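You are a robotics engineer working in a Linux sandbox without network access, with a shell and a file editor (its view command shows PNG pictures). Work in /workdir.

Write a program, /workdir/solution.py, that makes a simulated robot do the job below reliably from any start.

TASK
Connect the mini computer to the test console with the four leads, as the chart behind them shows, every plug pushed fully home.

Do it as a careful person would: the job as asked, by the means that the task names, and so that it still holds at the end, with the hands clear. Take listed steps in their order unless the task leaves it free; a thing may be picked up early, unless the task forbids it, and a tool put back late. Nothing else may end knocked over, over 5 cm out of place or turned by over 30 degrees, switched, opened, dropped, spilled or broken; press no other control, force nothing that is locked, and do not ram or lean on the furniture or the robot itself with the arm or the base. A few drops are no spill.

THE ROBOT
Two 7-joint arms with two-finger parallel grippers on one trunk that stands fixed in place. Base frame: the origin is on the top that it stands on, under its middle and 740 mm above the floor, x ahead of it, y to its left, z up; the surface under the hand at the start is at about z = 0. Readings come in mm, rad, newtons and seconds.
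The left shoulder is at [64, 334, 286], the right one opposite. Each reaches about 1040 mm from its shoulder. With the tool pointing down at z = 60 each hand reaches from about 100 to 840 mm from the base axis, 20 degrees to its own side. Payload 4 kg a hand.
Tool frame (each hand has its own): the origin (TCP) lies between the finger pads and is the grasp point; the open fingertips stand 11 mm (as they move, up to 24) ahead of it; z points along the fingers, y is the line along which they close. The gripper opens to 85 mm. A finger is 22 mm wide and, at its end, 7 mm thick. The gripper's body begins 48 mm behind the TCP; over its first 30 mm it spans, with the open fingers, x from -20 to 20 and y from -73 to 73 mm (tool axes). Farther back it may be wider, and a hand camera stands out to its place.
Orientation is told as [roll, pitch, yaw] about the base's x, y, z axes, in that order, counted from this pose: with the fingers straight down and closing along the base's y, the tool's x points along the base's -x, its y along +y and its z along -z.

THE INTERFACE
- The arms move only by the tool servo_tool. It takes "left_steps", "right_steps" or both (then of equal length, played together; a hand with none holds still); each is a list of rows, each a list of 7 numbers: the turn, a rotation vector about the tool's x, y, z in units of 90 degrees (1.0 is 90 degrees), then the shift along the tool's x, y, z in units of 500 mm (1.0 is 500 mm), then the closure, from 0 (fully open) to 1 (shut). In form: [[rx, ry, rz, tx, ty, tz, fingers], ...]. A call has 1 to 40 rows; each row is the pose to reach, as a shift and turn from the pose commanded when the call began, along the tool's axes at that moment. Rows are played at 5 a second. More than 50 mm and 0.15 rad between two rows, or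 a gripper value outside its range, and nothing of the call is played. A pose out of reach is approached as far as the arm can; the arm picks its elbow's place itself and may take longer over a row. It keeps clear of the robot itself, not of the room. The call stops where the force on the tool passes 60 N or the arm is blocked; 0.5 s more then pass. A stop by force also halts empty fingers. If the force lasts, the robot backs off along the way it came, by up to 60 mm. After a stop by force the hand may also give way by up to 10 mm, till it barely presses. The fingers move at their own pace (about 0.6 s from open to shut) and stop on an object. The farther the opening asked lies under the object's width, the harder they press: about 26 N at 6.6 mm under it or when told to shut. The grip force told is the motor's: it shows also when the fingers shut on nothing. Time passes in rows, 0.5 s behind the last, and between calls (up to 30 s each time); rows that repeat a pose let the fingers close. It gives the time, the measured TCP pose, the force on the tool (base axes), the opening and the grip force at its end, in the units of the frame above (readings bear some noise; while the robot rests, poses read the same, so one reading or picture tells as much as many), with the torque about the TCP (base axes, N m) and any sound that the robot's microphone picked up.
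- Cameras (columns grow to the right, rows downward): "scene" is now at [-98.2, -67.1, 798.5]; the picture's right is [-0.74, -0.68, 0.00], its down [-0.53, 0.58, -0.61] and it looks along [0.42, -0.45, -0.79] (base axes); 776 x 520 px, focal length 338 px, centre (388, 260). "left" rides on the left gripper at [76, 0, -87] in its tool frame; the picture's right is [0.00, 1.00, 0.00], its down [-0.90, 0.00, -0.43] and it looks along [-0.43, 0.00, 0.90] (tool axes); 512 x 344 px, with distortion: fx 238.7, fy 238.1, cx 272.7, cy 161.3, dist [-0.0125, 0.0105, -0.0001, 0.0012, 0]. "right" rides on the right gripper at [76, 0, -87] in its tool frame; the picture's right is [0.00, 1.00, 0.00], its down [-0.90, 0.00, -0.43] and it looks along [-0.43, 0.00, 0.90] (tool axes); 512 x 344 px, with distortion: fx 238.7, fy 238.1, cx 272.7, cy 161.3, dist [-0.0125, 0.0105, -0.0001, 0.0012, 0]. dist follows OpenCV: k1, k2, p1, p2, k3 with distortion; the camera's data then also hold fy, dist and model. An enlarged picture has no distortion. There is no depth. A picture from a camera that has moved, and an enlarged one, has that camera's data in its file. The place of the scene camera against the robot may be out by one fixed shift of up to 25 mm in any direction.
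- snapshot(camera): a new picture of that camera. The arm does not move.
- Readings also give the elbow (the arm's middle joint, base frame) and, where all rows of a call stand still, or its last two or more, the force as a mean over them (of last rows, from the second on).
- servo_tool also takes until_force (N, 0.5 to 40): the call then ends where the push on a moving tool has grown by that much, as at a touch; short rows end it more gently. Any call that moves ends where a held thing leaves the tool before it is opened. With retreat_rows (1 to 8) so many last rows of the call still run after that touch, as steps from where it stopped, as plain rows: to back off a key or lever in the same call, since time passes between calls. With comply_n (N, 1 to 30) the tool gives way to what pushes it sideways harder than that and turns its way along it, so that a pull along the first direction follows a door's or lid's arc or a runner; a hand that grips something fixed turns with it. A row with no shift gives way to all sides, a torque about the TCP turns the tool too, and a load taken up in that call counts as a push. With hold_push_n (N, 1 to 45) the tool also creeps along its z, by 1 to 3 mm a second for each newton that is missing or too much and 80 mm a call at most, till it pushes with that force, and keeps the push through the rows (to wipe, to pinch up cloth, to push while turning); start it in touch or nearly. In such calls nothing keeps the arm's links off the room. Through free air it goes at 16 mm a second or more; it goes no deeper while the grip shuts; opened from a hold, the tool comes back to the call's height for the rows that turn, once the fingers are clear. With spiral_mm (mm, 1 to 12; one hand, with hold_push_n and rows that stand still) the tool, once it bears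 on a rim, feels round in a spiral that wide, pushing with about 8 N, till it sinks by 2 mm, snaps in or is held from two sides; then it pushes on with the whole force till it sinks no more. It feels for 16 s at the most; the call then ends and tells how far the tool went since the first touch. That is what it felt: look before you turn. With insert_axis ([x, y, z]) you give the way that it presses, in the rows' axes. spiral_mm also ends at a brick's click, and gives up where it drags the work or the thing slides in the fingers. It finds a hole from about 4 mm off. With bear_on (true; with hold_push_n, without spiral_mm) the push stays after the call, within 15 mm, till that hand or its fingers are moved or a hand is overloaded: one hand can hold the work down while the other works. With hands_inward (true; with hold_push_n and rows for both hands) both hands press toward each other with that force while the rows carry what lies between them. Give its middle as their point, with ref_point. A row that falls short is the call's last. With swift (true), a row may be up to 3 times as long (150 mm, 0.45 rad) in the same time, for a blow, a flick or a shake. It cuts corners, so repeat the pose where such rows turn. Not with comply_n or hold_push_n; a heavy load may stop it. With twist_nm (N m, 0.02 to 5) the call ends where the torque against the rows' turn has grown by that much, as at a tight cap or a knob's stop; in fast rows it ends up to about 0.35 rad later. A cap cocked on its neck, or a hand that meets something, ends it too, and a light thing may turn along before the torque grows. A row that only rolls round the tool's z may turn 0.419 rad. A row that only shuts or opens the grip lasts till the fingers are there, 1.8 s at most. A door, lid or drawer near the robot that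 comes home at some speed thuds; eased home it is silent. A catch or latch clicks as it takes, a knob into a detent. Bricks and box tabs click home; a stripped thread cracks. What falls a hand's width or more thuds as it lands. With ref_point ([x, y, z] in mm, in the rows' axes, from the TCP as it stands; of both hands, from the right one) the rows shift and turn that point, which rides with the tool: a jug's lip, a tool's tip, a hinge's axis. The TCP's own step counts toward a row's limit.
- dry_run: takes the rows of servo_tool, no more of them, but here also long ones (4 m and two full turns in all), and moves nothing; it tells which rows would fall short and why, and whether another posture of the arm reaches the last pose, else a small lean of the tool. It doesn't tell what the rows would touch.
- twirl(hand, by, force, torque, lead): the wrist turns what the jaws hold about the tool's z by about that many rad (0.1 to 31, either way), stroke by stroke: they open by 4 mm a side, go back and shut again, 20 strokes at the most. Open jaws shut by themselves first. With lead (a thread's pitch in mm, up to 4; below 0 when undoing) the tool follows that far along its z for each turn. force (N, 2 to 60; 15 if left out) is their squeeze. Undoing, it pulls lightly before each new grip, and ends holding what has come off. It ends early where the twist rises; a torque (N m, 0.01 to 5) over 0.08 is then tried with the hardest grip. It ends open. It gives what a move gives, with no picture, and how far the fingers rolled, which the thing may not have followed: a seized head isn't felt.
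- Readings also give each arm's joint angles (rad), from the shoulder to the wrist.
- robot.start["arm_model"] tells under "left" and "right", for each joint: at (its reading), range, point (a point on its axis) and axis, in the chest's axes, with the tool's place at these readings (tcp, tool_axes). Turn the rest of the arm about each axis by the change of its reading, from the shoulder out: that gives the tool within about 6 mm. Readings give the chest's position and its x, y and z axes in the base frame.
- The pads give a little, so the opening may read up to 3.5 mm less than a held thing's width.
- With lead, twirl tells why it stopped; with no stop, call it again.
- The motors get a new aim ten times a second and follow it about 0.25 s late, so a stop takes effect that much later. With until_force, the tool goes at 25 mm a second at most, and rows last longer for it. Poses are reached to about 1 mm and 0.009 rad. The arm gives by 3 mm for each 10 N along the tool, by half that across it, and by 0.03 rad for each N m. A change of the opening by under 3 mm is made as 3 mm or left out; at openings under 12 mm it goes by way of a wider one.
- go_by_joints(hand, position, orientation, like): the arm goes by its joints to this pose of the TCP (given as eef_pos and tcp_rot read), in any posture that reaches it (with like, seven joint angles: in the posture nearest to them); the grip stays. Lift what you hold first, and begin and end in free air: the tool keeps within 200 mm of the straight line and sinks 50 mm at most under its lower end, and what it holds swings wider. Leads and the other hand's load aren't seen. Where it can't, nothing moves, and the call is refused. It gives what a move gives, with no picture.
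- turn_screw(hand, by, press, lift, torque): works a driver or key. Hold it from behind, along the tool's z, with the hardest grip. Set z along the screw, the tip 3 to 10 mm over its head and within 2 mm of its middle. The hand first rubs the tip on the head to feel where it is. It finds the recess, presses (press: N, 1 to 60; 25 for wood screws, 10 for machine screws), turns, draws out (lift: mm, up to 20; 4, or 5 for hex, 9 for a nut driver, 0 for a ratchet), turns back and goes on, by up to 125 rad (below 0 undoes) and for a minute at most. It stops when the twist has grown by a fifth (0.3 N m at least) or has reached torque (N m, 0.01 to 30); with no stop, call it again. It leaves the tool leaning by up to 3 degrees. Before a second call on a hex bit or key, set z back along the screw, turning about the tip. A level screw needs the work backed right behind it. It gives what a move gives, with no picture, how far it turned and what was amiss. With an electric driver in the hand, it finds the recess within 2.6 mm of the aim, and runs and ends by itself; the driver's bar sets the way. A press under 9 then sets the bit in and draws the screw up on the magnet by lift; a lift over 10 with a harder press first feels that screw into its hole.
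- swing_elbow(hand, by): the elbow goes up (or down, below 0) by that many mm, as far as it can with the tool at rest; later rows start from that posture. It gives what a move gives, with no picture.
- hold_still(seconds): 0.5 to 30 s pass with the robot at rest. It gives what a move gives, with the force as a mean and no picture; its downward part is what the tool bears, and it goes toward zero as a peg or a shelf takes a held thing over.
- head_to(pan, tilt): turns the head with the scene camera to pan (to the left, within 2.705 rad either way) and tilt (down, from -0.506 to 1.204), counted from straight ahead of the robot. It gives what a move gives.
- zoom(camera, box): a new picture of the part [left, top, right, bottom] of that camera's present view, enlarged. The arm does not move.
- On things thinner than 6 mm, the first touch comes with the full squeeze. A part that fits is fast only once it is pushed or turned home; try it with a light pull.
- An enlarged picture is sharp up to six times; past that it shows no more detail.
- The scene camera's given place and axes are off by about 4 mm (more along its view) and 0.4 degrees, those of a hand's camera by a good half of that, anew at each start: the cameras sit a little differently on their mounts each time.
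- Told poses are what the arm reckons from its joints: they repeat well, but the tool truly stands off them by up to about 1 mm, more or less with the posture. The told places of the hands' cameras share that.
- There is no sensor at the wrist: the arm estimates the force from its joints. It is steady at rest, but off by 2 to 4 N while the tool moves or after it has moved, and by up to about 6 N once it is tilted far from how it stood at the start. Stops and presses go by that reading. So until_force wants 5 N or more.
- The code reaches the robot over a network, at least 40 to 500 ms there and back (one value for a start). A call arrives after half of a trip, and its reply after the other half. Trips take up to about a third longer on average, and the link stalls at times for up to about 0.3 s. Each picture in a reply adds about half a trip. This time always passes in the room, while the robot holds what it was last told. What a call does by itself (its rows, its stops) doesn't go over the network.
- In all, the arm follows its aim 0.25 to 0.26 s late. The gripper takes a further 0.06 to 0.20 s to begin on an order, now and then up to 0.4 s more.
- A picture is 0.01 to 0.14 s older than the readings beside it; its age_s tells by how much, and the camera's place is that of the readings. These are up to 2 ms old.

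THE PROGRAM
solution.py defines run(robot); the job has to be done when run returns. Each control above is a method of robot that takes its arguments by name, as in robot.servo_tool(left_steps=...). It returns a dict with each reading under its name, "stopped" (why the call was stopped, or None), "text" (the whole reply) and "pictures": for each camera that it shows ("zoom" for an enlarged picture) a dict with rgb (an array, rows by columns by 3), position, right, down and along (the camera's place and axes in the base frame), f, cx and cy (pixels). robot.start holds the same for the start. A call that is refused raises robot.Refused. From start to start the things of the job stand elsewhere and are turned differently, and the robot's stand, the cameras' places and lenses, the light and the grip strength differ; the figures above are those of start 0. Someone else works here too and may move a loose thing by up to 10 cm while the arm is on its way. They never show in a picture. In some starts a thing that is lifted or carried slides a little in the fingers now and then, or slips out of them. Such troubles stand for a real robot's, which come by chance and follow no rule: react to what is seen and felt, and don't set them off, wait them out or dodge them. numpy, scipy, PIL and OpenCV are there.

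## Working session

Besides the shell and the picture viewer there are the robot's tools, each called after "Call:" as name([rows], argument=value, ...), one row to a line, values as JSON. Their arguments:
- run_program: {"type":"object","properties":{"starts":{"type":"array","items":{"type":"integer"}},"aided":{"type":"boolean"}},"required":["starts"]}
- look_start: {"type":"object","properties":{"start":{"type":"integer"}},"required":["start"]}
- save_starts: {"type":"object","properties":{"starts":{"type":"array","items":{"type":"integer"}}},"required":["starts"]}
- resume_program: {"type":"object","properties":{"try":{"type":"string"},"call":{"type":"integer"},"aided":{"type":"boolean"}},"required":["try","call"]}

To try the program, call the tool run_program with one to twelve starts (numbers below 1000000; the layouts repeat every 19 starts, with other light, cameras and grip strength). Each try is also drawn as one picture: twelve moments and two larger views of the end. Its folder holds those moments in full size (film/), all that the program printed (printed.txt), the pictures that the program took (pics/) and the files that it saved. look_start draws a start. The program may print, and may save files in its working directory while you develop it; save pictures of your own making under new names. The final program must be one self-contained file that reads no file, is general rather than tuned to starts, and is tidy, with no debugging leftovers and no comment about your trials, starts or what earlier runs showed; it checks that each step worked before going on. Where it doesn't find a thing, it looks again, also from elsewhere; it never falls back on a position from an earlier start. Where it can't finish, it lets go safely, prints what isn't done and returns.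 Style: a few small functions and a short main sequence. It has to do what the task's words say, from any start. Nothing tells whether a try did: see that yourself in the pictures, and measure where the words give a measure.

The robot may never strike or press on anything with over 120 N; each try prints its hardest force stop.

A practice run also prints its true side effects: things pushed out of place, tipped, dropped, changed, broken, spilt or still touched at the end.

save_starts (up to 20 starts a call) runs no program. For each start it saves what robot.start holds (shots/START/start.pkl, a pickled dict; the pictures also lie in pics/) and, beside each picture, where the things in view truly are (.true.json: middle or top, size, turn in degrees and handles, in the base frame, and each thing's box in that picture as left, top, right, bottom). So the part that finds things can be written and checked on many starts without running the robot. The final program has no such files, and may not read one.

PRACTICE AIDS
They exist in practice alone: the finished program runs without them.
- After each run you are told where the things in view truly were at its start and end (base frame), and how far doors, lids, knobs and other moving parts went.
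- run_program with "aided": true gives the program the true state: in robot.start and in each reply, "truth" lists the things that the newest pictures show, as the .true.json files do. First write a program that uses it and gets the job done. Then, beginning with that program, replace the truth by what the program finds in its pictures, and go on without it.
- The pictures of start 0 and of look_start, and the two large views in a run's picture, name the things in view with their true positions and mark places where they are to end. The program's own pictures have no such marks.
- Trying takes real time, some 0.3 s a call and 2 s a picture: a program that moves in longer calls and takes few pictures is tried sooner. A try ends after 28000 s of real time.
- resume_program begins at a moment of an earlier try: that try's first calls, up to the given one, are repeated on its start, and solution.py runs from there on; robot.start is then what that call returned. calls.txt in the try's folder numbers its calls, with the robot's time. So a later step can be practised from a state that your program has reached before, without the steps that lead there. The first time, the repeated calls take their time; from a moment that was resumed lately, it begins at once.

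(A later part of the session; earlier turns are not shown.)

View /workdir/pics/m0.png

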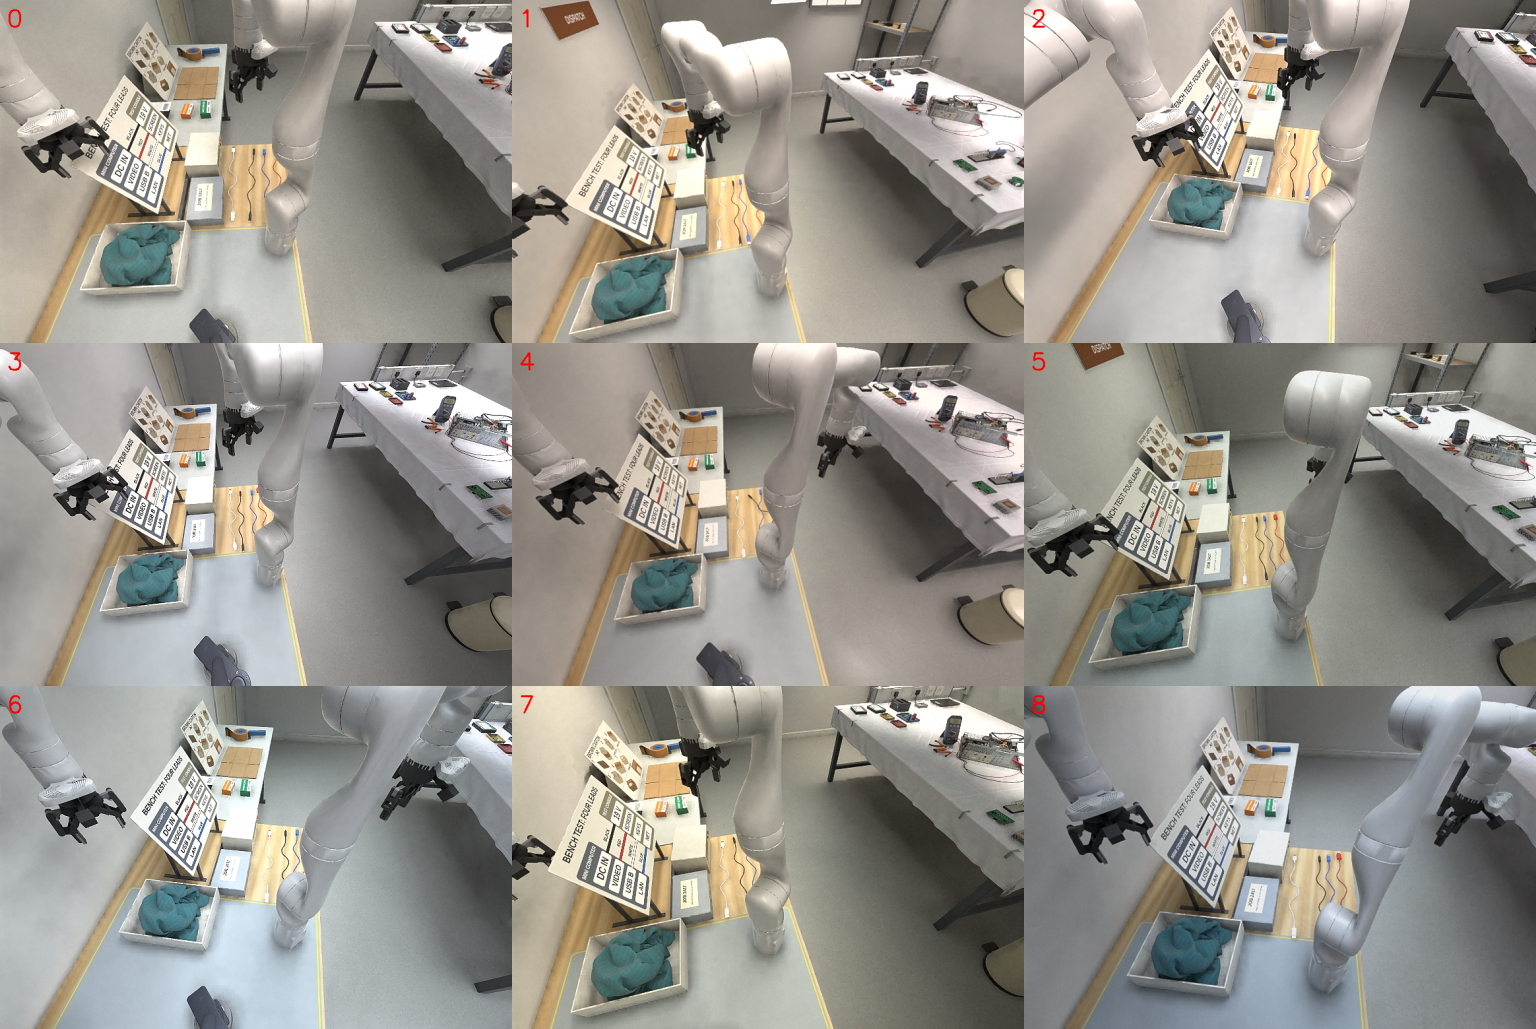

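View /workdir/pics/m1.png

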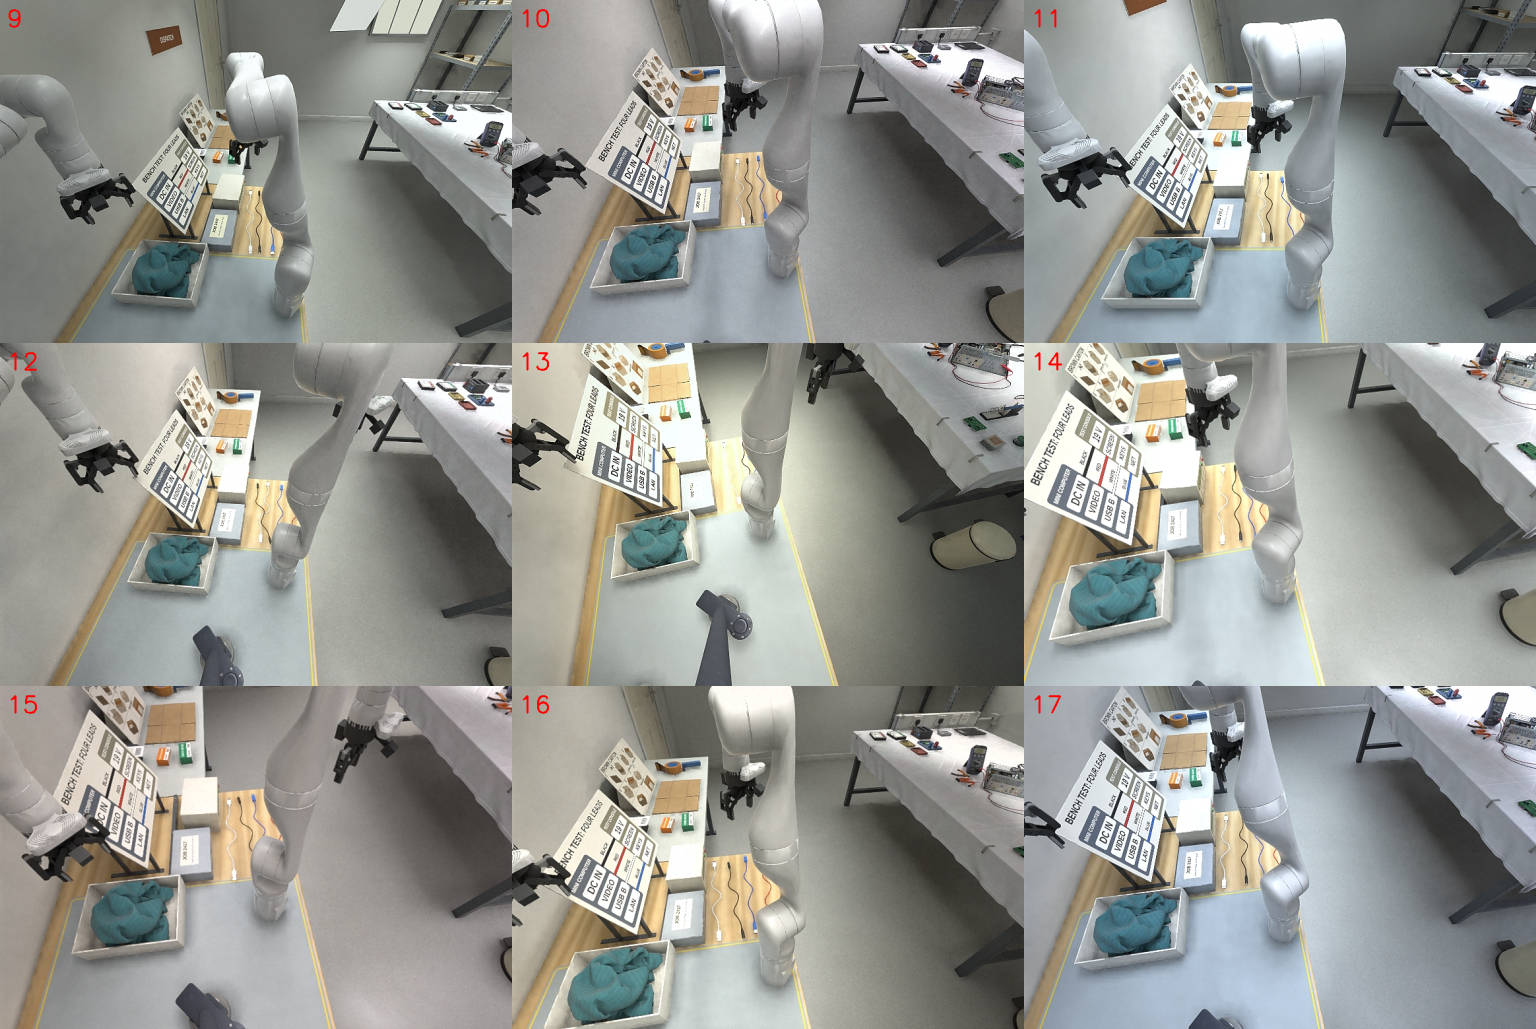

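```bash
cd /workdir; mkdir -p dev; cat > dev/base.py <<'EOF'
import numpy as np, cv2, pickle
from scipy.spatial.transform import Rotation as Rot
DOWN = np.diag([-1.0, 1.0, -1.0])
U = np.array([1, -1, 0]) / np.sqrt(2); V = np.array([1, 1, 0]) / np.sqrt(2); Z = np.array([0, 0, 1.0])
def W(u, v, z): return u * U + v * V + z * Z
def uvz(p): return np.array([np.dot(p, U), np.dot(p, V), p[2]])
def tool(yaw, lean=0.0):
    return Rot.from_euler('yz', [-lean, yaw], degrees=True).as_matrix() @ DOWN
def rpy(R): return Rot.from_matrix(R @ DOWN).as_euler('xyz')
class Arm:
    def __init__(s, robot, side='right'):
        s.robot, s.side = robot, side
        s.last = robot.start; s.grip = 1 - min(85, s.last[side + '_opening']) / 85; s.sync()
    def pose(s):
        return np.array(s.last[s.side + '_eef_pos'], float), Rot.from_euler('xyz', s.last[s.side + '_tcp_rot']).as_matrix() @ DOWN
    def sync(s): s.p, s.R = s.pose()
    def rows(s, p, R, step=40, turn=0.13):
        d = s.R.T @ (p - s.p); r = Rot.from_matrix(s.R.T @ R).as_rotvec()
        n = int(max(1, np.ceil(np.linalg.norm(d) / step), np.ceil(np.linalg.norm(r) / turn)))
        return [[*(r * k / n / (np.pi / 2)), *(d * k / n / 500), s.grip] for k in range(1, n + 1)]
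    def move(s, p, R=None, step=40, **kw):
        R = s.R if R is None else R
        s.last = s.robot.servo_tool(**{s.side + '_steps': s.rows(p, R, step)}, **kw)
        s.p, s.R = np.array(p, float), R
        if s.last['stopped']: s.sync()
        return s.last
EOF
cat > dev/e1.py <<'EOF'
def run(robot):
    a = Arm(robot)
    T = {t['name']: t for t in robot.start['truth']} if isinstance(robot.start['truth'], list) else robot.start['truth']
    print(robot.start['truth'])
    pc = uvz(T['mini computer']['centre'])
    r = a.move(W(pc[0] + 100, pc[1] - 200, 330), tool(45, 0)); print(r['text'], r.keys(), list(r['pictures']))
    r = robot.snapshot(camera='right'); print(r['text'], r.keys())
    r = a.move(W(pc[0] + 100, pc[1] - 150, 300), tool(45, 50)); print(r['text'])
    robot.snapshot(camera='right')
    r = robot.zoom(camera='right', box=[128, 86, 384, 258]); print(r['text'], {k: (v if k != 'rgb' else v.shape) for k, v in r['pictures']['zoom'].items()})
    for du in (0, 212):
        r = a.move(W(pc[0] + du, pc[1] - 140, 70), tool(45, 40)); print(r['text'])
        robot.snapshot(camera='right')
        robot.zoom(camera='right', box=[128, 50, 400, 230])
EOF
cat dev/base.py dev/e1.py > solution.py
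```

```text
(no output)
```

Call:
run_program(starts=[1], aided=true)

```text
start 1: the program ran to its end; ended at 10 s after 11 calls; force stops 0; side effects: none; picture: runs/003_start1/film.png
truly, at the start (base frame, mm): black power lead middle [378.0, -514.0, 3.0]; black plug middle [250.0, -392.0, 6.0], turned 45.0 degrees; black plug middle [500.0, -642.0, 6.0], turned -135.0 degrees; red video lead middle [313.0, -596.0, 3.0]; red plug middle [434.0, -725.0, 6.0], turned -136.0 degrees; white usb lead middle [428.0, -468.0, 3.0]; white plug middle [314.0, -333.0, 5.0], turned 39.0 degrees; white plug middle [536.0, -608.0, 5.0], turned -141.0 degrees; blue network lead middle [352.0, -541.0, 3.0]; blue plug middle [225.0, -416.0, 6.0], turned 44.0 degrees; blue plug middle [474.0, -671.0, 6.0], turned -136.0 degrees; teal staff t-shirt middle [421.0, -51.0, 56.0], its own corners (two of the hem, then the upper outer ends) [[339.0, -96.0, 6.0], [386.0, -75.0, 5.0], [394.0, -162.0, 19.0], [407.0, -134.0, 5.0]], the middle of its top edge [445.0, -23.0, 100.0], 10% lying open; white washing tub middle [421.0, -50.0, 40.0], turned -45.0 degrees; mini computer middle [448.0, -314.0, 30.0], turned -45.0 degrees; test console middle [598.0, -464.0, 56.0], turned -45.0 degrees
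truly, at the end (base frame, mm): black power lead middle [378.0, -514.0, 3.0]; black plug middle [250.0, -392.0, 6.0], turned 45.0 degrees; black plug middle [500.0, -642.0, 6.0], turned -135.0 degrees; red video lead middle [313.0, -596.0, 3.0]; white usb lead middle [428.0, -468.0, 3.0]; white plug middle [314.0, -333.0, 5.0], turned 39.0 degrees; white plug middle [536.0, -608.0, 5.0], turned -141.0 degrees; blue network lead middle [352.0, -541.0, 3.0]; blue plug middle [225.0, -416.0, 6.0], turned 44.0 degrees; test console middle [598.0, -464.0, 56.0], turned -45.0 degrees; mini computer middle [448.0, -314.0, 30.0], turned -45.0 degrees; teal staff t-shirt middle [421.0, -51.0, 56.0], its own corners (two of the hem, then the upper outer ends) [[339.0, -96.0, 6.0], [386.0, -75.0, 5.0], [394.0, -162.0, 19.0], [407.0, -134.0, 5.0]], the middle of its top edge [445.0, -23.0, 100.0], 10% lying open; white washing tub middle [421.0, -50.0, 40.0], turned -45.0 degrees; boxed mouse middle [898.0, -707.0, 19.0], turned -41.0 degrees
.01, 0.02]
left_opening: 85.2
left_gripper_force: 0.1
left_joint angles: [0.709, 0.546, 0.005, 0.813, -0.003, 1.782, 2.438]
left_elbow: [228.9, 192.0, 645.0]
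right_eef_pos: [412.1, -490.8, 300.6]
right_tcp_rot: [-0.007, -0.875, 0.785]
right_force: [-2.9, -2.4, 1.5]
right_moment: [0.1, -0.08, -0.13]
right_opening: 85.2
right_gripper_force: 0.0
right_joint angles: [-0.613, 0.321, 0.581, 1.934, -0.955, 1.496, -0.789]
right_elbow: [168.0, -413.9, 684.0]
right joints allow a turn about the tool's z of: [2.443, -4.014]
chest position: [-0.0, 0.1, 285.7]
chest axes: [[1.0, 0.0, 0.0], [0.0, 1.0, 0.0], [0.0, 0.0, 1.0]]
head pan, tilt: [-0.998, 0.742]
1.99 times; it has an f, cx and cy of its own {'position': array([ 330.2, -572.1,  299. ]), 'right': array([-0.7037,  0.7106, -0.0015]), 'down': array([0.1766, 0.1769, 0.9682]), 'along': array([ 0.6883,  0.681 , -0.25  ]), 'f': 475.5, 'cx': 290.0, 'cy': 151.1, 'age_s': 0.137, 'rgb': (346, 512, 3)}
time_s: 7.0
left_eef_pos: [459.4, -11.9, 402.2]
left_tcp_rot: [0.0, 0.0, 0.0]
left_force: [0.1, 0.0, 0.1]
left_moment: [-0.02, 0.0, 0.02]
left_opening: 85.2
left_gripper_force: 0.0
left_joint angles: [0.709, 0.546, 0.005, 0.813, -0.003, 1.782, 2.438]
left_elbow: [228.9, 191.9, 645.9]
right_eef_pos: [349.2, -413.4, 69.8]
right_tcp_rot: [0.004, -0.701, 0.784]
right_force: [-2.0, -0.3, 0.7]
right_moment: [-0.17, -0.06, -0.16]
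right_opening: 85.2
right_gripper_force: 0.1
right_joint angles: [-0.646, 0.689, 0.471, 2.457, -1.354, 0.998, 0.019]
right_elbow: [272.0, -497.0, 609.0]
right joints allow a turn about the tool's z of: [3.142, -3.142]
chest position: [-0.0, 0.1, 285.7]
chest axes: [[1.0, 0.0, 0.0], [0.0, 1.0, 0.0], [0.0, 0.0, 1.0]]
head pan, tilt: [-0.998, 0.742]
time_s: 9.4
left_eef_pos: [459.5, -11.9, 402.1]
left_tcp_rot: [0.0, 0.0, 0.0]
left_force: [0.1, -0.1, 0.1]
left_moment: [0.01, -0.01, 0.03]
left_opening: 85.2
left_gripper_force: 0.0
left_joint angles: [0.709, 0.546, 0.005, 0.813, -0.003, 1.782, 2.438]
left_elbow: [229.1, 192.1, 644.8]
right_eef_pos: [499.4, -562.9, 69.7]
right_tcp_rot: [0.009, -0.7, 0.784]
right_force: [-2.2, 0.2, -1.1]
right_moment: [-0.11, -0.23, -0.4]
right_opening: 85.2
right_gripper_force: 0.1
right_joint angles: [-0.595, 0.869, 0.478, 1.752, -1.19, 1.201, -0.574]
right_elbow: [323.8, -517.0, 555.0]
right joints allow a turn about the tool's z of: [2.443, -5.585]
chest position: [-0.0, 0.1, 285.7]
chest axes: [[1.0, 0.0, 0.0], [0.0, 1.0, 0.0], [0.0, 0.0, 1.0]]
head pan, tilt: [-0.998, 0.742]
```

```bash
cd /workdir/runs/003_start1; ls . pics film; head -c 5000 printed.txt; cat calls.txt | cut -c1-200
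```

```text
.:
calls.txt
film
film.png
pics
printed.txt
solution.py

film:
00_0s.png
01_0s.png
02_0s.png
03_7s.png
04_7s.png
05_7s.png
06_7s.png
07_7s.png
08_7s.png
09_10s.png
10_10s.png
11_10s.png

pics:
000_left.json
000_left.png
000_right.json
000_right.png
000_scene.json
000_scene.png
002_right.json
002_right.png
004_right.json
004_right.png
005_zoom.json
005_zoom.png
008_right.json
008_right.png
009_zoom.json
009_zoom.png
011_right.json
011_right.png
012_zoom.json
012_zoom.png
[{'name': 'black power lead', 'centre': [378.0, -514.0, 3.0], 'corners': [[269.0, -411.0, 6.0], [482.0, -623.0, 6.0], [482.0, -623.0, 6.0], [269.0, -411.0, 6.0]], 'top_z': 6.0}, {'name': 'black plug', 'centre': [250.0, -392.0, 6.0], 'size': [11.0, 11.0, 38.0], 'yaw': 45.0, 'tilt': 90, 'foot_top_z': [0.0, 11.0]}, {'name': 'black plug', 'centre': [500.0, -642.0, 6.0], 'size': [11.0, 11.0, 38.0], 'yaw': -135.0, 'tilt': 90, 'foot_top_z': [0.0, 11.0]}, {'name': 'red video lead', 'centre': [313.0, -596.0, 3.0], 'corners': [[206.0, -492.0, 6.0], [415.0, -706.0, 6.0], [415.0, -706.0, 6.0], [206.0, -492.0, 6.0]], 'top_z': 6.0}, {'name': 'red plug', 'centre': [434.0, -725.0, 6.0], 'size': [20.0, 11.0, 37.0], 'yaw': -136.0, 'tilt': 90, 'foot_top_z': [0.0, 11.0]}, {'name': 'white usb lead', 'centre': [428.0, -468.0, 3.0], 'corners': [[520.0, -587.0, 5.0], [520.0, -587.0, 5.0], [331.0, -354.0, 5.0], [331.0, -354.0, 5.0]], 'top_z': 5.0}, {'name': 'white plug', 'centre': [314.0, -333.0, 5.0], 'size': [16.0, 9.0, 37.0], 'yaw': 39.0, 'tilt': 90, 'foot_top_z': [0.0, 9.0]}, {'name': 'white plug', 'centre': [536.0, -608.0, 5.0], 'size': [16.0, 9.0, 37.0], 'yaw': -141.0, 'tilt': 90, 'foot_top_z': [0.0, 9.0]}, {'name': 'blue network lead', 'centre': [352.0, -541.0, 3.0], 'corners': [[245.0, -436.0, 6.0], [454.0, -651.0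, 6.0], [454.0, -651.0, 6.0], [245.0, -436.0, 6.0]], 'top_z': 6.0}, {'name': 'blue plug', 'centre': [225.0, -416.0, 6.0], 'size': [14.0, 12.0, 41.0], 'yaw': 44.0, 'tilt': 90, 'foot_top_z': [0.0, 12.0]}, {'name': 'blue plug', 'centre': [474.0, -671.0, 6.0], 'size': [14.0, 12.0, 41.0], 'yaw': -136.0, 'tilt': 90, 'foot_top_z': [0.0, 12.0]}, {'name': 'teal staff t-shirt', 'centre': [421.0, -51.0, 56.0], 'corners': [[288.0, -47.0, 36.0], [417.0, -184.0, 7.0], [515.0, -23.0, 6.0], [398.0, 55.0, 65.0]], 'top_z': 155.0, 'own_corners': [[339.0, -96.0, 6.0], [386.0, -75.0, 5.0], [394.0, -162.0, 19.0], [407.0, -134.0, 5.0]], 'lies_open': 0.1, 'neck': [445.0, -23.0, 100.0]}, {'name': 'white washing tub', 'centre': [421.0, -50.0, 40.0], 'size': [204.0, 274.0, 80.0], 'yaw': -45.0, 'tilt': 0, 'foot_top_z': [0.0, 80.0]}, {'name': 'mini computer', 'centre': [448.0, -314.0, 30.0], 'size': [188.0, 130.0, 60.0], 'yaw': -45.0, 'tilt': 0, 'foot_top_z': [0.0, 60.0]}, {'name': 'test console', 'centre': [598.0, -464.0, 56.0], 'size': [188.0, 130.0, 112.0], 'yaw': -45.0, 'tilt': 0, 'foot_top_z': [0.0, 112.0]}]
time_s: 2.0
left_eef_pos: [459.5, -11.9, 402.1]
left_tcp_rot: [0.0, 0.0, 0.0]
left_force: [0.0, 0.1, 0.1]
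left_moment: [0.0, 0.01, 0.0]
left_opening: 85.2
left_gripper_force: 0.1
left_joint angles: [0.709, 0.546, 0.005, 0.813, -0.003, 1.782, 2.438]
left_elbow: [228.9, 192.0, 645.0]
right_eef_pos: [377.1, -526.3, 329.6]
right_tcp_rot: [0.0, 0.002, 0.787]
right_force: [-0.9, 0.8, 3.2]
right_moment: [-0.23, -0.28, 0.14]
right_opening: 85.2
right_gripper_force: 0.1
right_joint angles: [-0.103, 0.161, 0.541, 1.63, -0.084, 1.375, -1.7]
right_elbow: [128.9, -343.9, 701.1]
right joints allow a turn about the tool's z of: [1.396, -4.887]
chest position: [-0.0, 0.1, 285.7]
chest axes: [[1.0, 0.0, 0.0], [0.0, 1.0, 0.0], [0.0, 0.0, 1.0]]
head pan, tilt: [-0.998, 0.742] dict_keys(['stopped', 'text', 'time_s', 'left_eef_pos', 'left_tcp_rot', 'left_force', 'left_moment', 'left_opening', 'left_gripper_force', 'left_joint angles', 'left_elbow', 'right_eef_pos', 'right_tcp_rot', 'right_force', 'right_moment', 'right_opening', 'right_gripper_force', 'right_joint angles', 'right_elbow', "right joints allow a turn about the tool's z of", 'chest position', 'chest axes', 'head pan, tilt', 'truth', 'pictures']) []
taken dict_keys(['stopped', 'text', 'taken', 'truth', 'pictures'])
time_s: 4.4
left_eef_pos: [459.5, -12.0, 402.2]
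left_tcp_rot: [0.0, 0.0, 0.0]
left_force: [0.1, -0.1, 0.0]
left_moment: [0.01, 0.01, 0.02]
left_opening: 85.2
left_gripper_force: 0.1
left_joint angles: [0.709, 0.546, 0.005, 0.813, -0.003, 1.782, 2.438]
left_elbow: [228.9, 192.0, 645.0]
right_eef_pos: [412.1, -490.8, 300.6]
right_tcp_rot: [-0.007, -0.875, 0.785]
right_force: [-2.9, -2.4, 1.5]
right_moment: [0.1, -0.08, -0.13]
right_opening: 85.2
right_gripper_force: 0.0
right_joint angles: [-0.613, 0.321, 0.581, 1.934, -0.955, 1.496, -0.789]
right_elbow: [168.0, -413.9, 684.0]
right joints allow a turn about the tool's z of: [2.443, -4.014]
chest position: [-0.0, 0.1, 285.7]
chest axes: [[1.0, 0.0, 0.0], [0.0, 1.0, 0.0], [0.0, 0.0, 1.0]]
head pan, tilt: [-0.998, 0.742]
1.99 times; it has an f, cx and cy of its own {'position': array([ 330.2, -572.1,  299. ]), 'right': array([-0.7037,  0.7106, -0.0015]), 'down': array([0.1766, 0.1769, 0.9682]), 'along': array([ 0.6883,  0.681 , -0.25  ]), 'f': 475.5, 'cx': 290.0, 'cy': 151.1, 'age_s': 0.137, 'rgb': (346, 512, 3)}
time_s: 7.0
left_eef_pos: [459.4, -11.9, 402.2]
left_tcp_rot: [0.0, 0.0, 0.0]
left_force: [0.1, 0.0, 0.1]
left_moment: [-0.02, 0.0, 0.02]
left_opening: 85.2
left_gripper_force: 0.0
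left_joint angles: [0.709, 0.546, 0.005, 0.811 2.0 s servo_tool
2 2.2 s snapshot
3 4.4 s servo_tool
4 4.5 s snapshot
5 4.8 s zoom
6 7.0 s servo_tool
7 7.1 s snapshot
8 7.4 s zoom
9 9.4 s servo_tool
10 9.6 s snapshot
11 9.9 s zoom
```

```bash
cd /workdir; cat > dev/mont.py <<'EOF'
import sys,cv2,numpy as np
# usage: mont.py out cols scale rot files...
out,cols,sc,rot=sys.argv[1],int(sys.argv[2]),float(sys.argv[3]),int(sys.argv[4])
ims=[]
for f in sys.argv[5:]:
    im=cv2.imread(f)
    if rot: im=im[::-1,::-1].copy()
    im=cv2.resize(im,None,fx=sc,fy=sc,interpolation=cv2.INTER_CUBIC if sc>1 else cv2.INTER_AREA)
    cv2.putText(im,f.split('/')[-1][:-4],(4,14),0,.5,(255,0,255),1)
    ims.append(im)
h=max(i.shape[0] for i in ims);w=max(i.shape[1] for i in ims)
ims=[cv2.copyMakeBorder(i,0,h-i.shape[0],0,w-i.shape[1],0) for i in ims]
while len(ims)%cols: ims.append(ims[0]*0)
cv2.imwrite(out,np.vstack([np.hstack(ims[r:r+cols]) for r in range(0,len(ims),cols)]))
EOF
P=runs/003_start1/pics; python3 dev/mont.py pics/a.png 2 1.4 0 $P/002_right.png $P/004_right.png $P/008_right.png $P/009_zoom.png $P/011_right.png $P/012_zoom.png
```

```text
(no output)
```

View /workdir/pics/a.png

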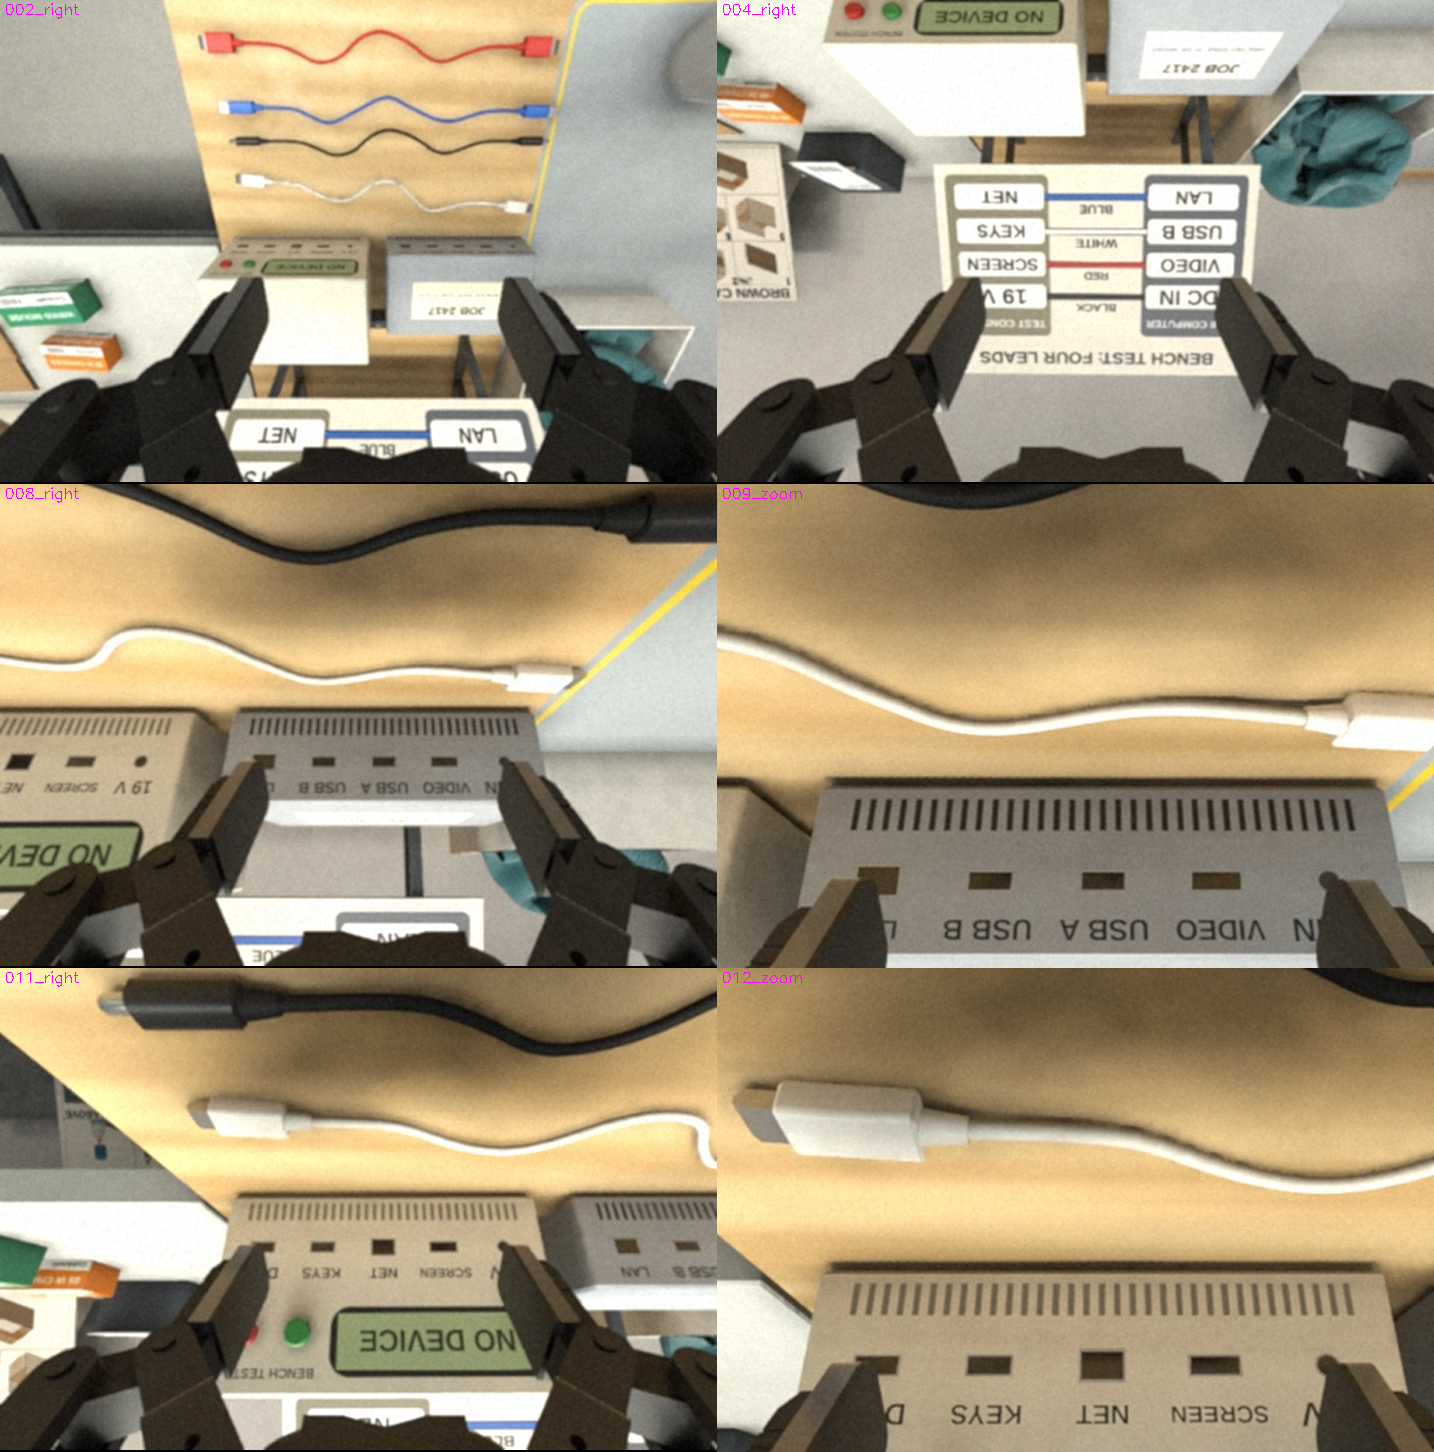

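```bash
cd /workdir; cat > dev/e2.py <<'EOF'
def run(robot):
    a = Arm(robot)
    T = {t['name']: t for t in robot.start['truth']}
    pc = uvz(T['white washing tub']['centre']) + np.array([206, -167, 0])
    a.move(W(pc[0] + 100, pc[1] - 190, 330), tool(45, 0))
    r = robot.snapshot(camera='right'); tr = [r['truth']]
    a.move(W(pc[0] + 100, pc[1] - 140, 330), tool(45, 55))
    r = robot.zoom(camera='right', box=[128, 76, 414, 268])
    for du in (0, 212):
        r = a.move(W(pc[0] + du, pc[1] - 125, 105), tool(45, 50))
        r = robot.snapshot(camera='right'); tr.append(r['truth'])
        robot.zoom(camera='right', box=[112, 10, 432, 225])
    pickle.dump(tr, open('truth.pkl', 'wb'))
EOF
cat dev/base.py dev/e2.py > solution.py
```

```text
(no output)
```

Call:
run_program(starts=[0,4,7,12], aided=true)

```text
start 0: the program ran to its end; ended at 10 s after 10 calls; force stops 0; side effects: none; picture: runs/004_start0/film.png
truly, at the start (base frame, mm): black power lead middle [312.0, -459.0, 3.0]; black plug middle [195.0, -327.0, 6.0], turned 40.0 degrees; black plug middle [424.0, -596.0, 6.0], turned -140.0 degrees; red video lead middle [237.0, -544.0, 3.0]; red plug middle [355.0, -676.0, 6.0], turned -137.0 degrees; white usb lead middle [379.0, -409.0, 3.0]; white plug middle [251.0, -289.0, 5.0], turned 46.0 degrees; white plug middle [503.0, -536.0, 5.0], turned -134.0 degrees; blue network lead middle [264.0, -499.0, 3.0]; blue plug middle [387.0, -628.0, 6.0], turned -135.0 degrees; teal staff t-shirt middle [350.0, 19.0, 56.0], its own corners (two of the hem, then the upper outer ends) [[269.0, -25.0, 6.0], [316.0, -4.0, 5.0], [323.0, -91.0, 19.0], [337.0, -64.0, 5.0]], the middle of its top edge [374.0, 48.0, 100.0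], 10% lying open; white washing tub middle [350.0, 21.0, 40.0], turned -45.0 degrees; test console middle [528.0, -393.0, 56.0], turned -45.0 degrees; mini computer middle [364.0, -260.0, 30.0], turned -44.0 degrees
truly, at the end (base frame, mm): black power lead middle [312.0, -459.0, 3.0]; black plug middle [195.0, -327.0, 6.0], turned 40.0 degrees; black plug middle [424.0, -596.0, 6.0], turned -140.0 degrees; red video lead middle [237.0, -544.0, 3.0]; red plug middle [355.0, -676.0, 6.0], turned -137.0 degrees; white usb lead middle [379.0, -409.0, 3.0]; white plug middle [251.0, -289.0, 5.0], turned 46.0 degrees; white plug middle [503.0, -536.0, 5.0], turned -134.0 degrees; blue network lead middle [264.0, -499.0, 3.0]; blue plug middle [387.0, -628.0, 6.0], turned -135.0 degrees; test console middle [528.0, -393.0, 56.0], turned -45.0 degrees; mini computer middle [364.0, -260.0, 30.0], turned -44.0 degrees; teal staff t-shirt middle [350.0, 19.0, 56.0], its own corners (two of the hem, then the upper outer ends) [[269.0, -25.0, 6.0], [316.0, -4.0, 5.0], [323.0, -91.0, 19.0], [337.0, -64.0, 5.0]], the middle of its top edge [374.0, 48.0, 100.0], 10% lying open; white washing tub middle [350.0, 21.0, 40.0], turned -45.0 degrees; boxed mouse middle [827.0, -636.0, 19.0], turned -41.0 degrees

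start 4: the program ran to its end; ended at 9 s after 10 calls; force stops 0; side effects: none; picture: runs/004_start4/film.png
truly, at the start (base frame, mm): black power lead middle [268.0, -574.0, 4.0]; black plug middle [142.0, -463.0, 6.0], turned 29.0 degrees; black plug middle [430.0, -632.0, 6.0], turned -105.0 degrees; red video lead middle [250.0, -610.0, 3.0]; red plug middle [120.0, -491.0, 6.0], turned 46.0 degrees; red plug middle [375.0, -735.0, 6.0], turned -134.0 degrees; white usb lead middle [355.0, -461.0, 3.0]; white plug middle [224.0, -343.0, 5.0], turned 47.0 degrees; white plug middle [481.0, -585.0, 5.0], turned -133.0 degrees; blue network lead middle [292.0, -558.0, 3.0]; blue plug middle [171.0, -426.0, 6.0], turned 44.0 degrees; blue plug middle [405.0, -698.0, 6.0], turned -137.0 degrees; teal staff t-shirt middle [350.0, -51.0, 56.0], its own corners (two of the hem, then the upper outer ends) [[269.0, -96.0, 6.0], [316.0, -75.0, 5.0], [323.0, -162.0, 19.0], [337.0, -134.0, 5.0]], the middle of its top edge [374.0, -23.0, 100.0], 10% lying open; white washing tub middle [350.0, -50.0, 40.0], turned -45.0 degrees; mini computer middle [378.0, -314.0, 30.0], turned -45.0 degrees
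truly, at the end (base frame, mm): black power lead middle [268.0, -574.0, 4.0]; red video lead middle [250.0, -610.0, 3.0]; red plug middle [375.0, -735.0, 6.0], turned -134.0 degrees; white usb lead middle [355.0, -461.0, 3.0]; white plug middle [224.0, -343.0, 5.0], turned 47.0 degrees; white plug middle [481.0, -585.0, 5.0], turned -133.0 degrees; blue network lead middle [292.0, -558.0, 3.0]; test console middle [522.0, -469.0, 56.0], turned -45.0 degrees; mini computer middle [378.0, -314.0, 30.0], turned -45.0 degrees; teal staff t-shirt middle [350.0, -51.0, 56.0], its own corners (two of the hem, then the upper outer ends) [[269.0, -96.0, 6.0], [316.0, -75.0, 5.0], [323.0, -162.0, 19.0], [337.0, -134.0, 5.0]], the middle of its top edge [374.0, -23.0, 100.0], 10% lying open; white washing tub middle [350.0, -50.0, 40.0], turned -45.0 degrees; boxed mouse middle [827.0, -707.0, 19.0], turned -41.0 degrees

start 7: the program ran to its end; ended at 11 s after 10 calls; force stops 0; side effects: none; picture: runs/004_start7/film.png
truly, at the start (base frame, mm): black power lead middle [319.0, -529.0, 3.0]; black plug middle [189.0, -410.0, 6.0], turned 46.0 degrees; black plug middle [444.0, -655.0, 6.0], turned -134.0 degrees; red video lead middle [250.0, -597.0, 3.0]; red plug middle [377.0, -720.0, 6.0], turned -133.0 degrees; white usb lead middle [358.0, -468.0, 3.0]; white plug middle [239.0, -337.0, 5.0], turned 41.0 degrees; white plug middle [471.0, -603.0, 5.0], turned -139.0 degrees; blue network lead middle [270.0, -548.0, 3.0]; blue plug middle [390.0, -680.0, 6.0], turned -136.0 degrees; teal staff t-shirt middle [350.0, -51.0, 56.0], its own corners (two of the hem, then the upper outer ends) [[269.0, -96.0, 6.0], [316.0, -75.0, 5.0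], [323.0, -162.0, 19.0], [337.0, -134.0, 5.0]], the middle of its top edge [374.0, -23.0, 100.0], 10% lying open; white washing tub middle [350.0, -50.0, 40.0], turned -45.0 degrees; test console middle [518.0, -474.0, 56.0], turned -50.0 degrees; mini computer middle [378.0, -314.0, 30.0], turned -45.0 degrees
truly, at the end (base frame, mm): black power lead middle [319.0, -529.0, 3.0]; red video lead middle [250.0, -597.0, 3.0]; white usb lead middle [358.0, -468.0, 3.0]; white plug middle [239.0, -337.0, 5.0], turned 41.0 degrees; white plug middle [471.0, -603.0, 5.0], turned -139.0 degrees; blue network lead middle [270.0, -548.0, 3.0]; blue plug middle [390.0, -680.0, 6.0], turned -136.0 degrees; test console middle [518.0, -474.0, 56.0], turned -50.0 degrees; mini computer middle [378.0, -314.0, 30.0], turned -45.0 degrees; teal staff t-shirt middle [350.0, -51.0, 56.0], its own corners (two of the hem, then the upper outer ends) [[269.0, -96.0, 6.0], [316.0, -75.0, 5.0], [323.0, -162.0, 19.0], [337.0, -134.0, 5.0]], the middle of its top edge [374.0, -23.0, 100.0], 10% lying open; white washing tub middle [350.0, -50.0, 40.0], turned -45.0 degrees; boxed mouse middle [827.0, -707.0, 19.0], turned -41.0 degrees

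start 12: the program ran to its end; ended at 11 s after 10 calls; force stops 0; side effects: none; picture: runs/004_start12/film.png
truly, at the start (base frame, mm): black power lead middle [350.0, -487.0, 4.0]; black plug middle [194.0, -405.0, 6.0], turned 61.0 degrees; black plug middle [496.0, -588.0, 6.0], turned -129.0 degrees; red video lead middle [245.0, -610.0, 3.0]; red plug middle [118.0, -488.0, 6.0], turned 45.0 degrees; red plug middle [368.0, -737.0, 6.0], turned -135.0 degrees; white usb lead middle [352.0, -510.0, 3.0]; white plug middle [236.0, -383.0, 5.0], turned 47.0 degrees; white plug middle [470.0, -638.0, 5.0], turned -128.0 degrees; blue network lead middle [282.0, -547.0, 3.0]; blue plug middle [157.0, -420.0, 6.0], turned 44.0 degrees; blue plug middle [403.0, -679.0, 6.0], turned -136.0 degrees; teal staff t-shirt middle [350.0, -51.0, 56.0], its own corners (two of the hem, then the upper outer ends) [[269.0, -96.0, 6.0], [316.0, -75.0, 5.0], [323.0, -162.0, 19.0], [337.0, -134.0, 5.0]], the middle of its top edge [374.0, -23.0, 100.0], 10% lying open; white washing tub middle [350.0, -50.0, 40.0], turned -45.0 degrees
truly, at the end (base frame, mm): black power lead middle [350.0, -487.0, 4.0]; black plug middle [194.0, -405.0, 6.0], turned 61.0 degrees; black plug middle [496.0, -588.0, 6.0], turned -129.0 degrees; red video lead middle [245.0, -610.0, 3.0]; white usb lead middle [352.0, -510.0, 3.0]; white plug middle [236.0, -383.0, 5.0], turned 47.0 degrees; white plug middle [470.0, -638.0, 5.0], turned -128.0 degrees; blue network lead middle [282.0, -547.0, 3.0]; blue plug middle [403.0, -679.0, 6.0], turned -136.0 degrees; test console middle [527.0, -464.0, 56.0], turned -45.0 degrees; mini computer middle [378.0, -314.0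, 30.0], turned -45.0 degrees; teal staff t-shirt middle [350.0, -51.0, 56.0], its own corners (two of the hem, then the upper outer ends) [[269.0, -96.0, 6.0], [316.0, -75.0, 5.0], [323.0, -162.0, 19.0], [337.0, -134.0, 5.0]], the middle of its top edge [374.0, -23.0, 100.0], 10% lying open; white washing tub middle [350.0, -50.0, 40.0], turned -45.0 degrees; boxed mouse middle [827.0, -707.0, 19.0], turned -41.0 degrees
```

```bash
cd /workdir; ls runs/004_start0/pics; F=""; for s in 0 4 7 12; do P=runs/004_start$s/pics; F="$F $P/002_right.png $(ls $P/*zoom.png)"; done; python3 dev/mont.py pics/a.png 4 0.95 1 $F
```

```text
000_left.json
000_left.png
000_right.json
000_right.png
000_scene.json
000_scene.png
002_right.json
002_right.png
004_zoom.json
004_zoom.png
007_right.json
007_right.png
008_zoom.json
008_zoom.png
010_right.json
010_right.png
011_zoom.json
011_zoom.png
```

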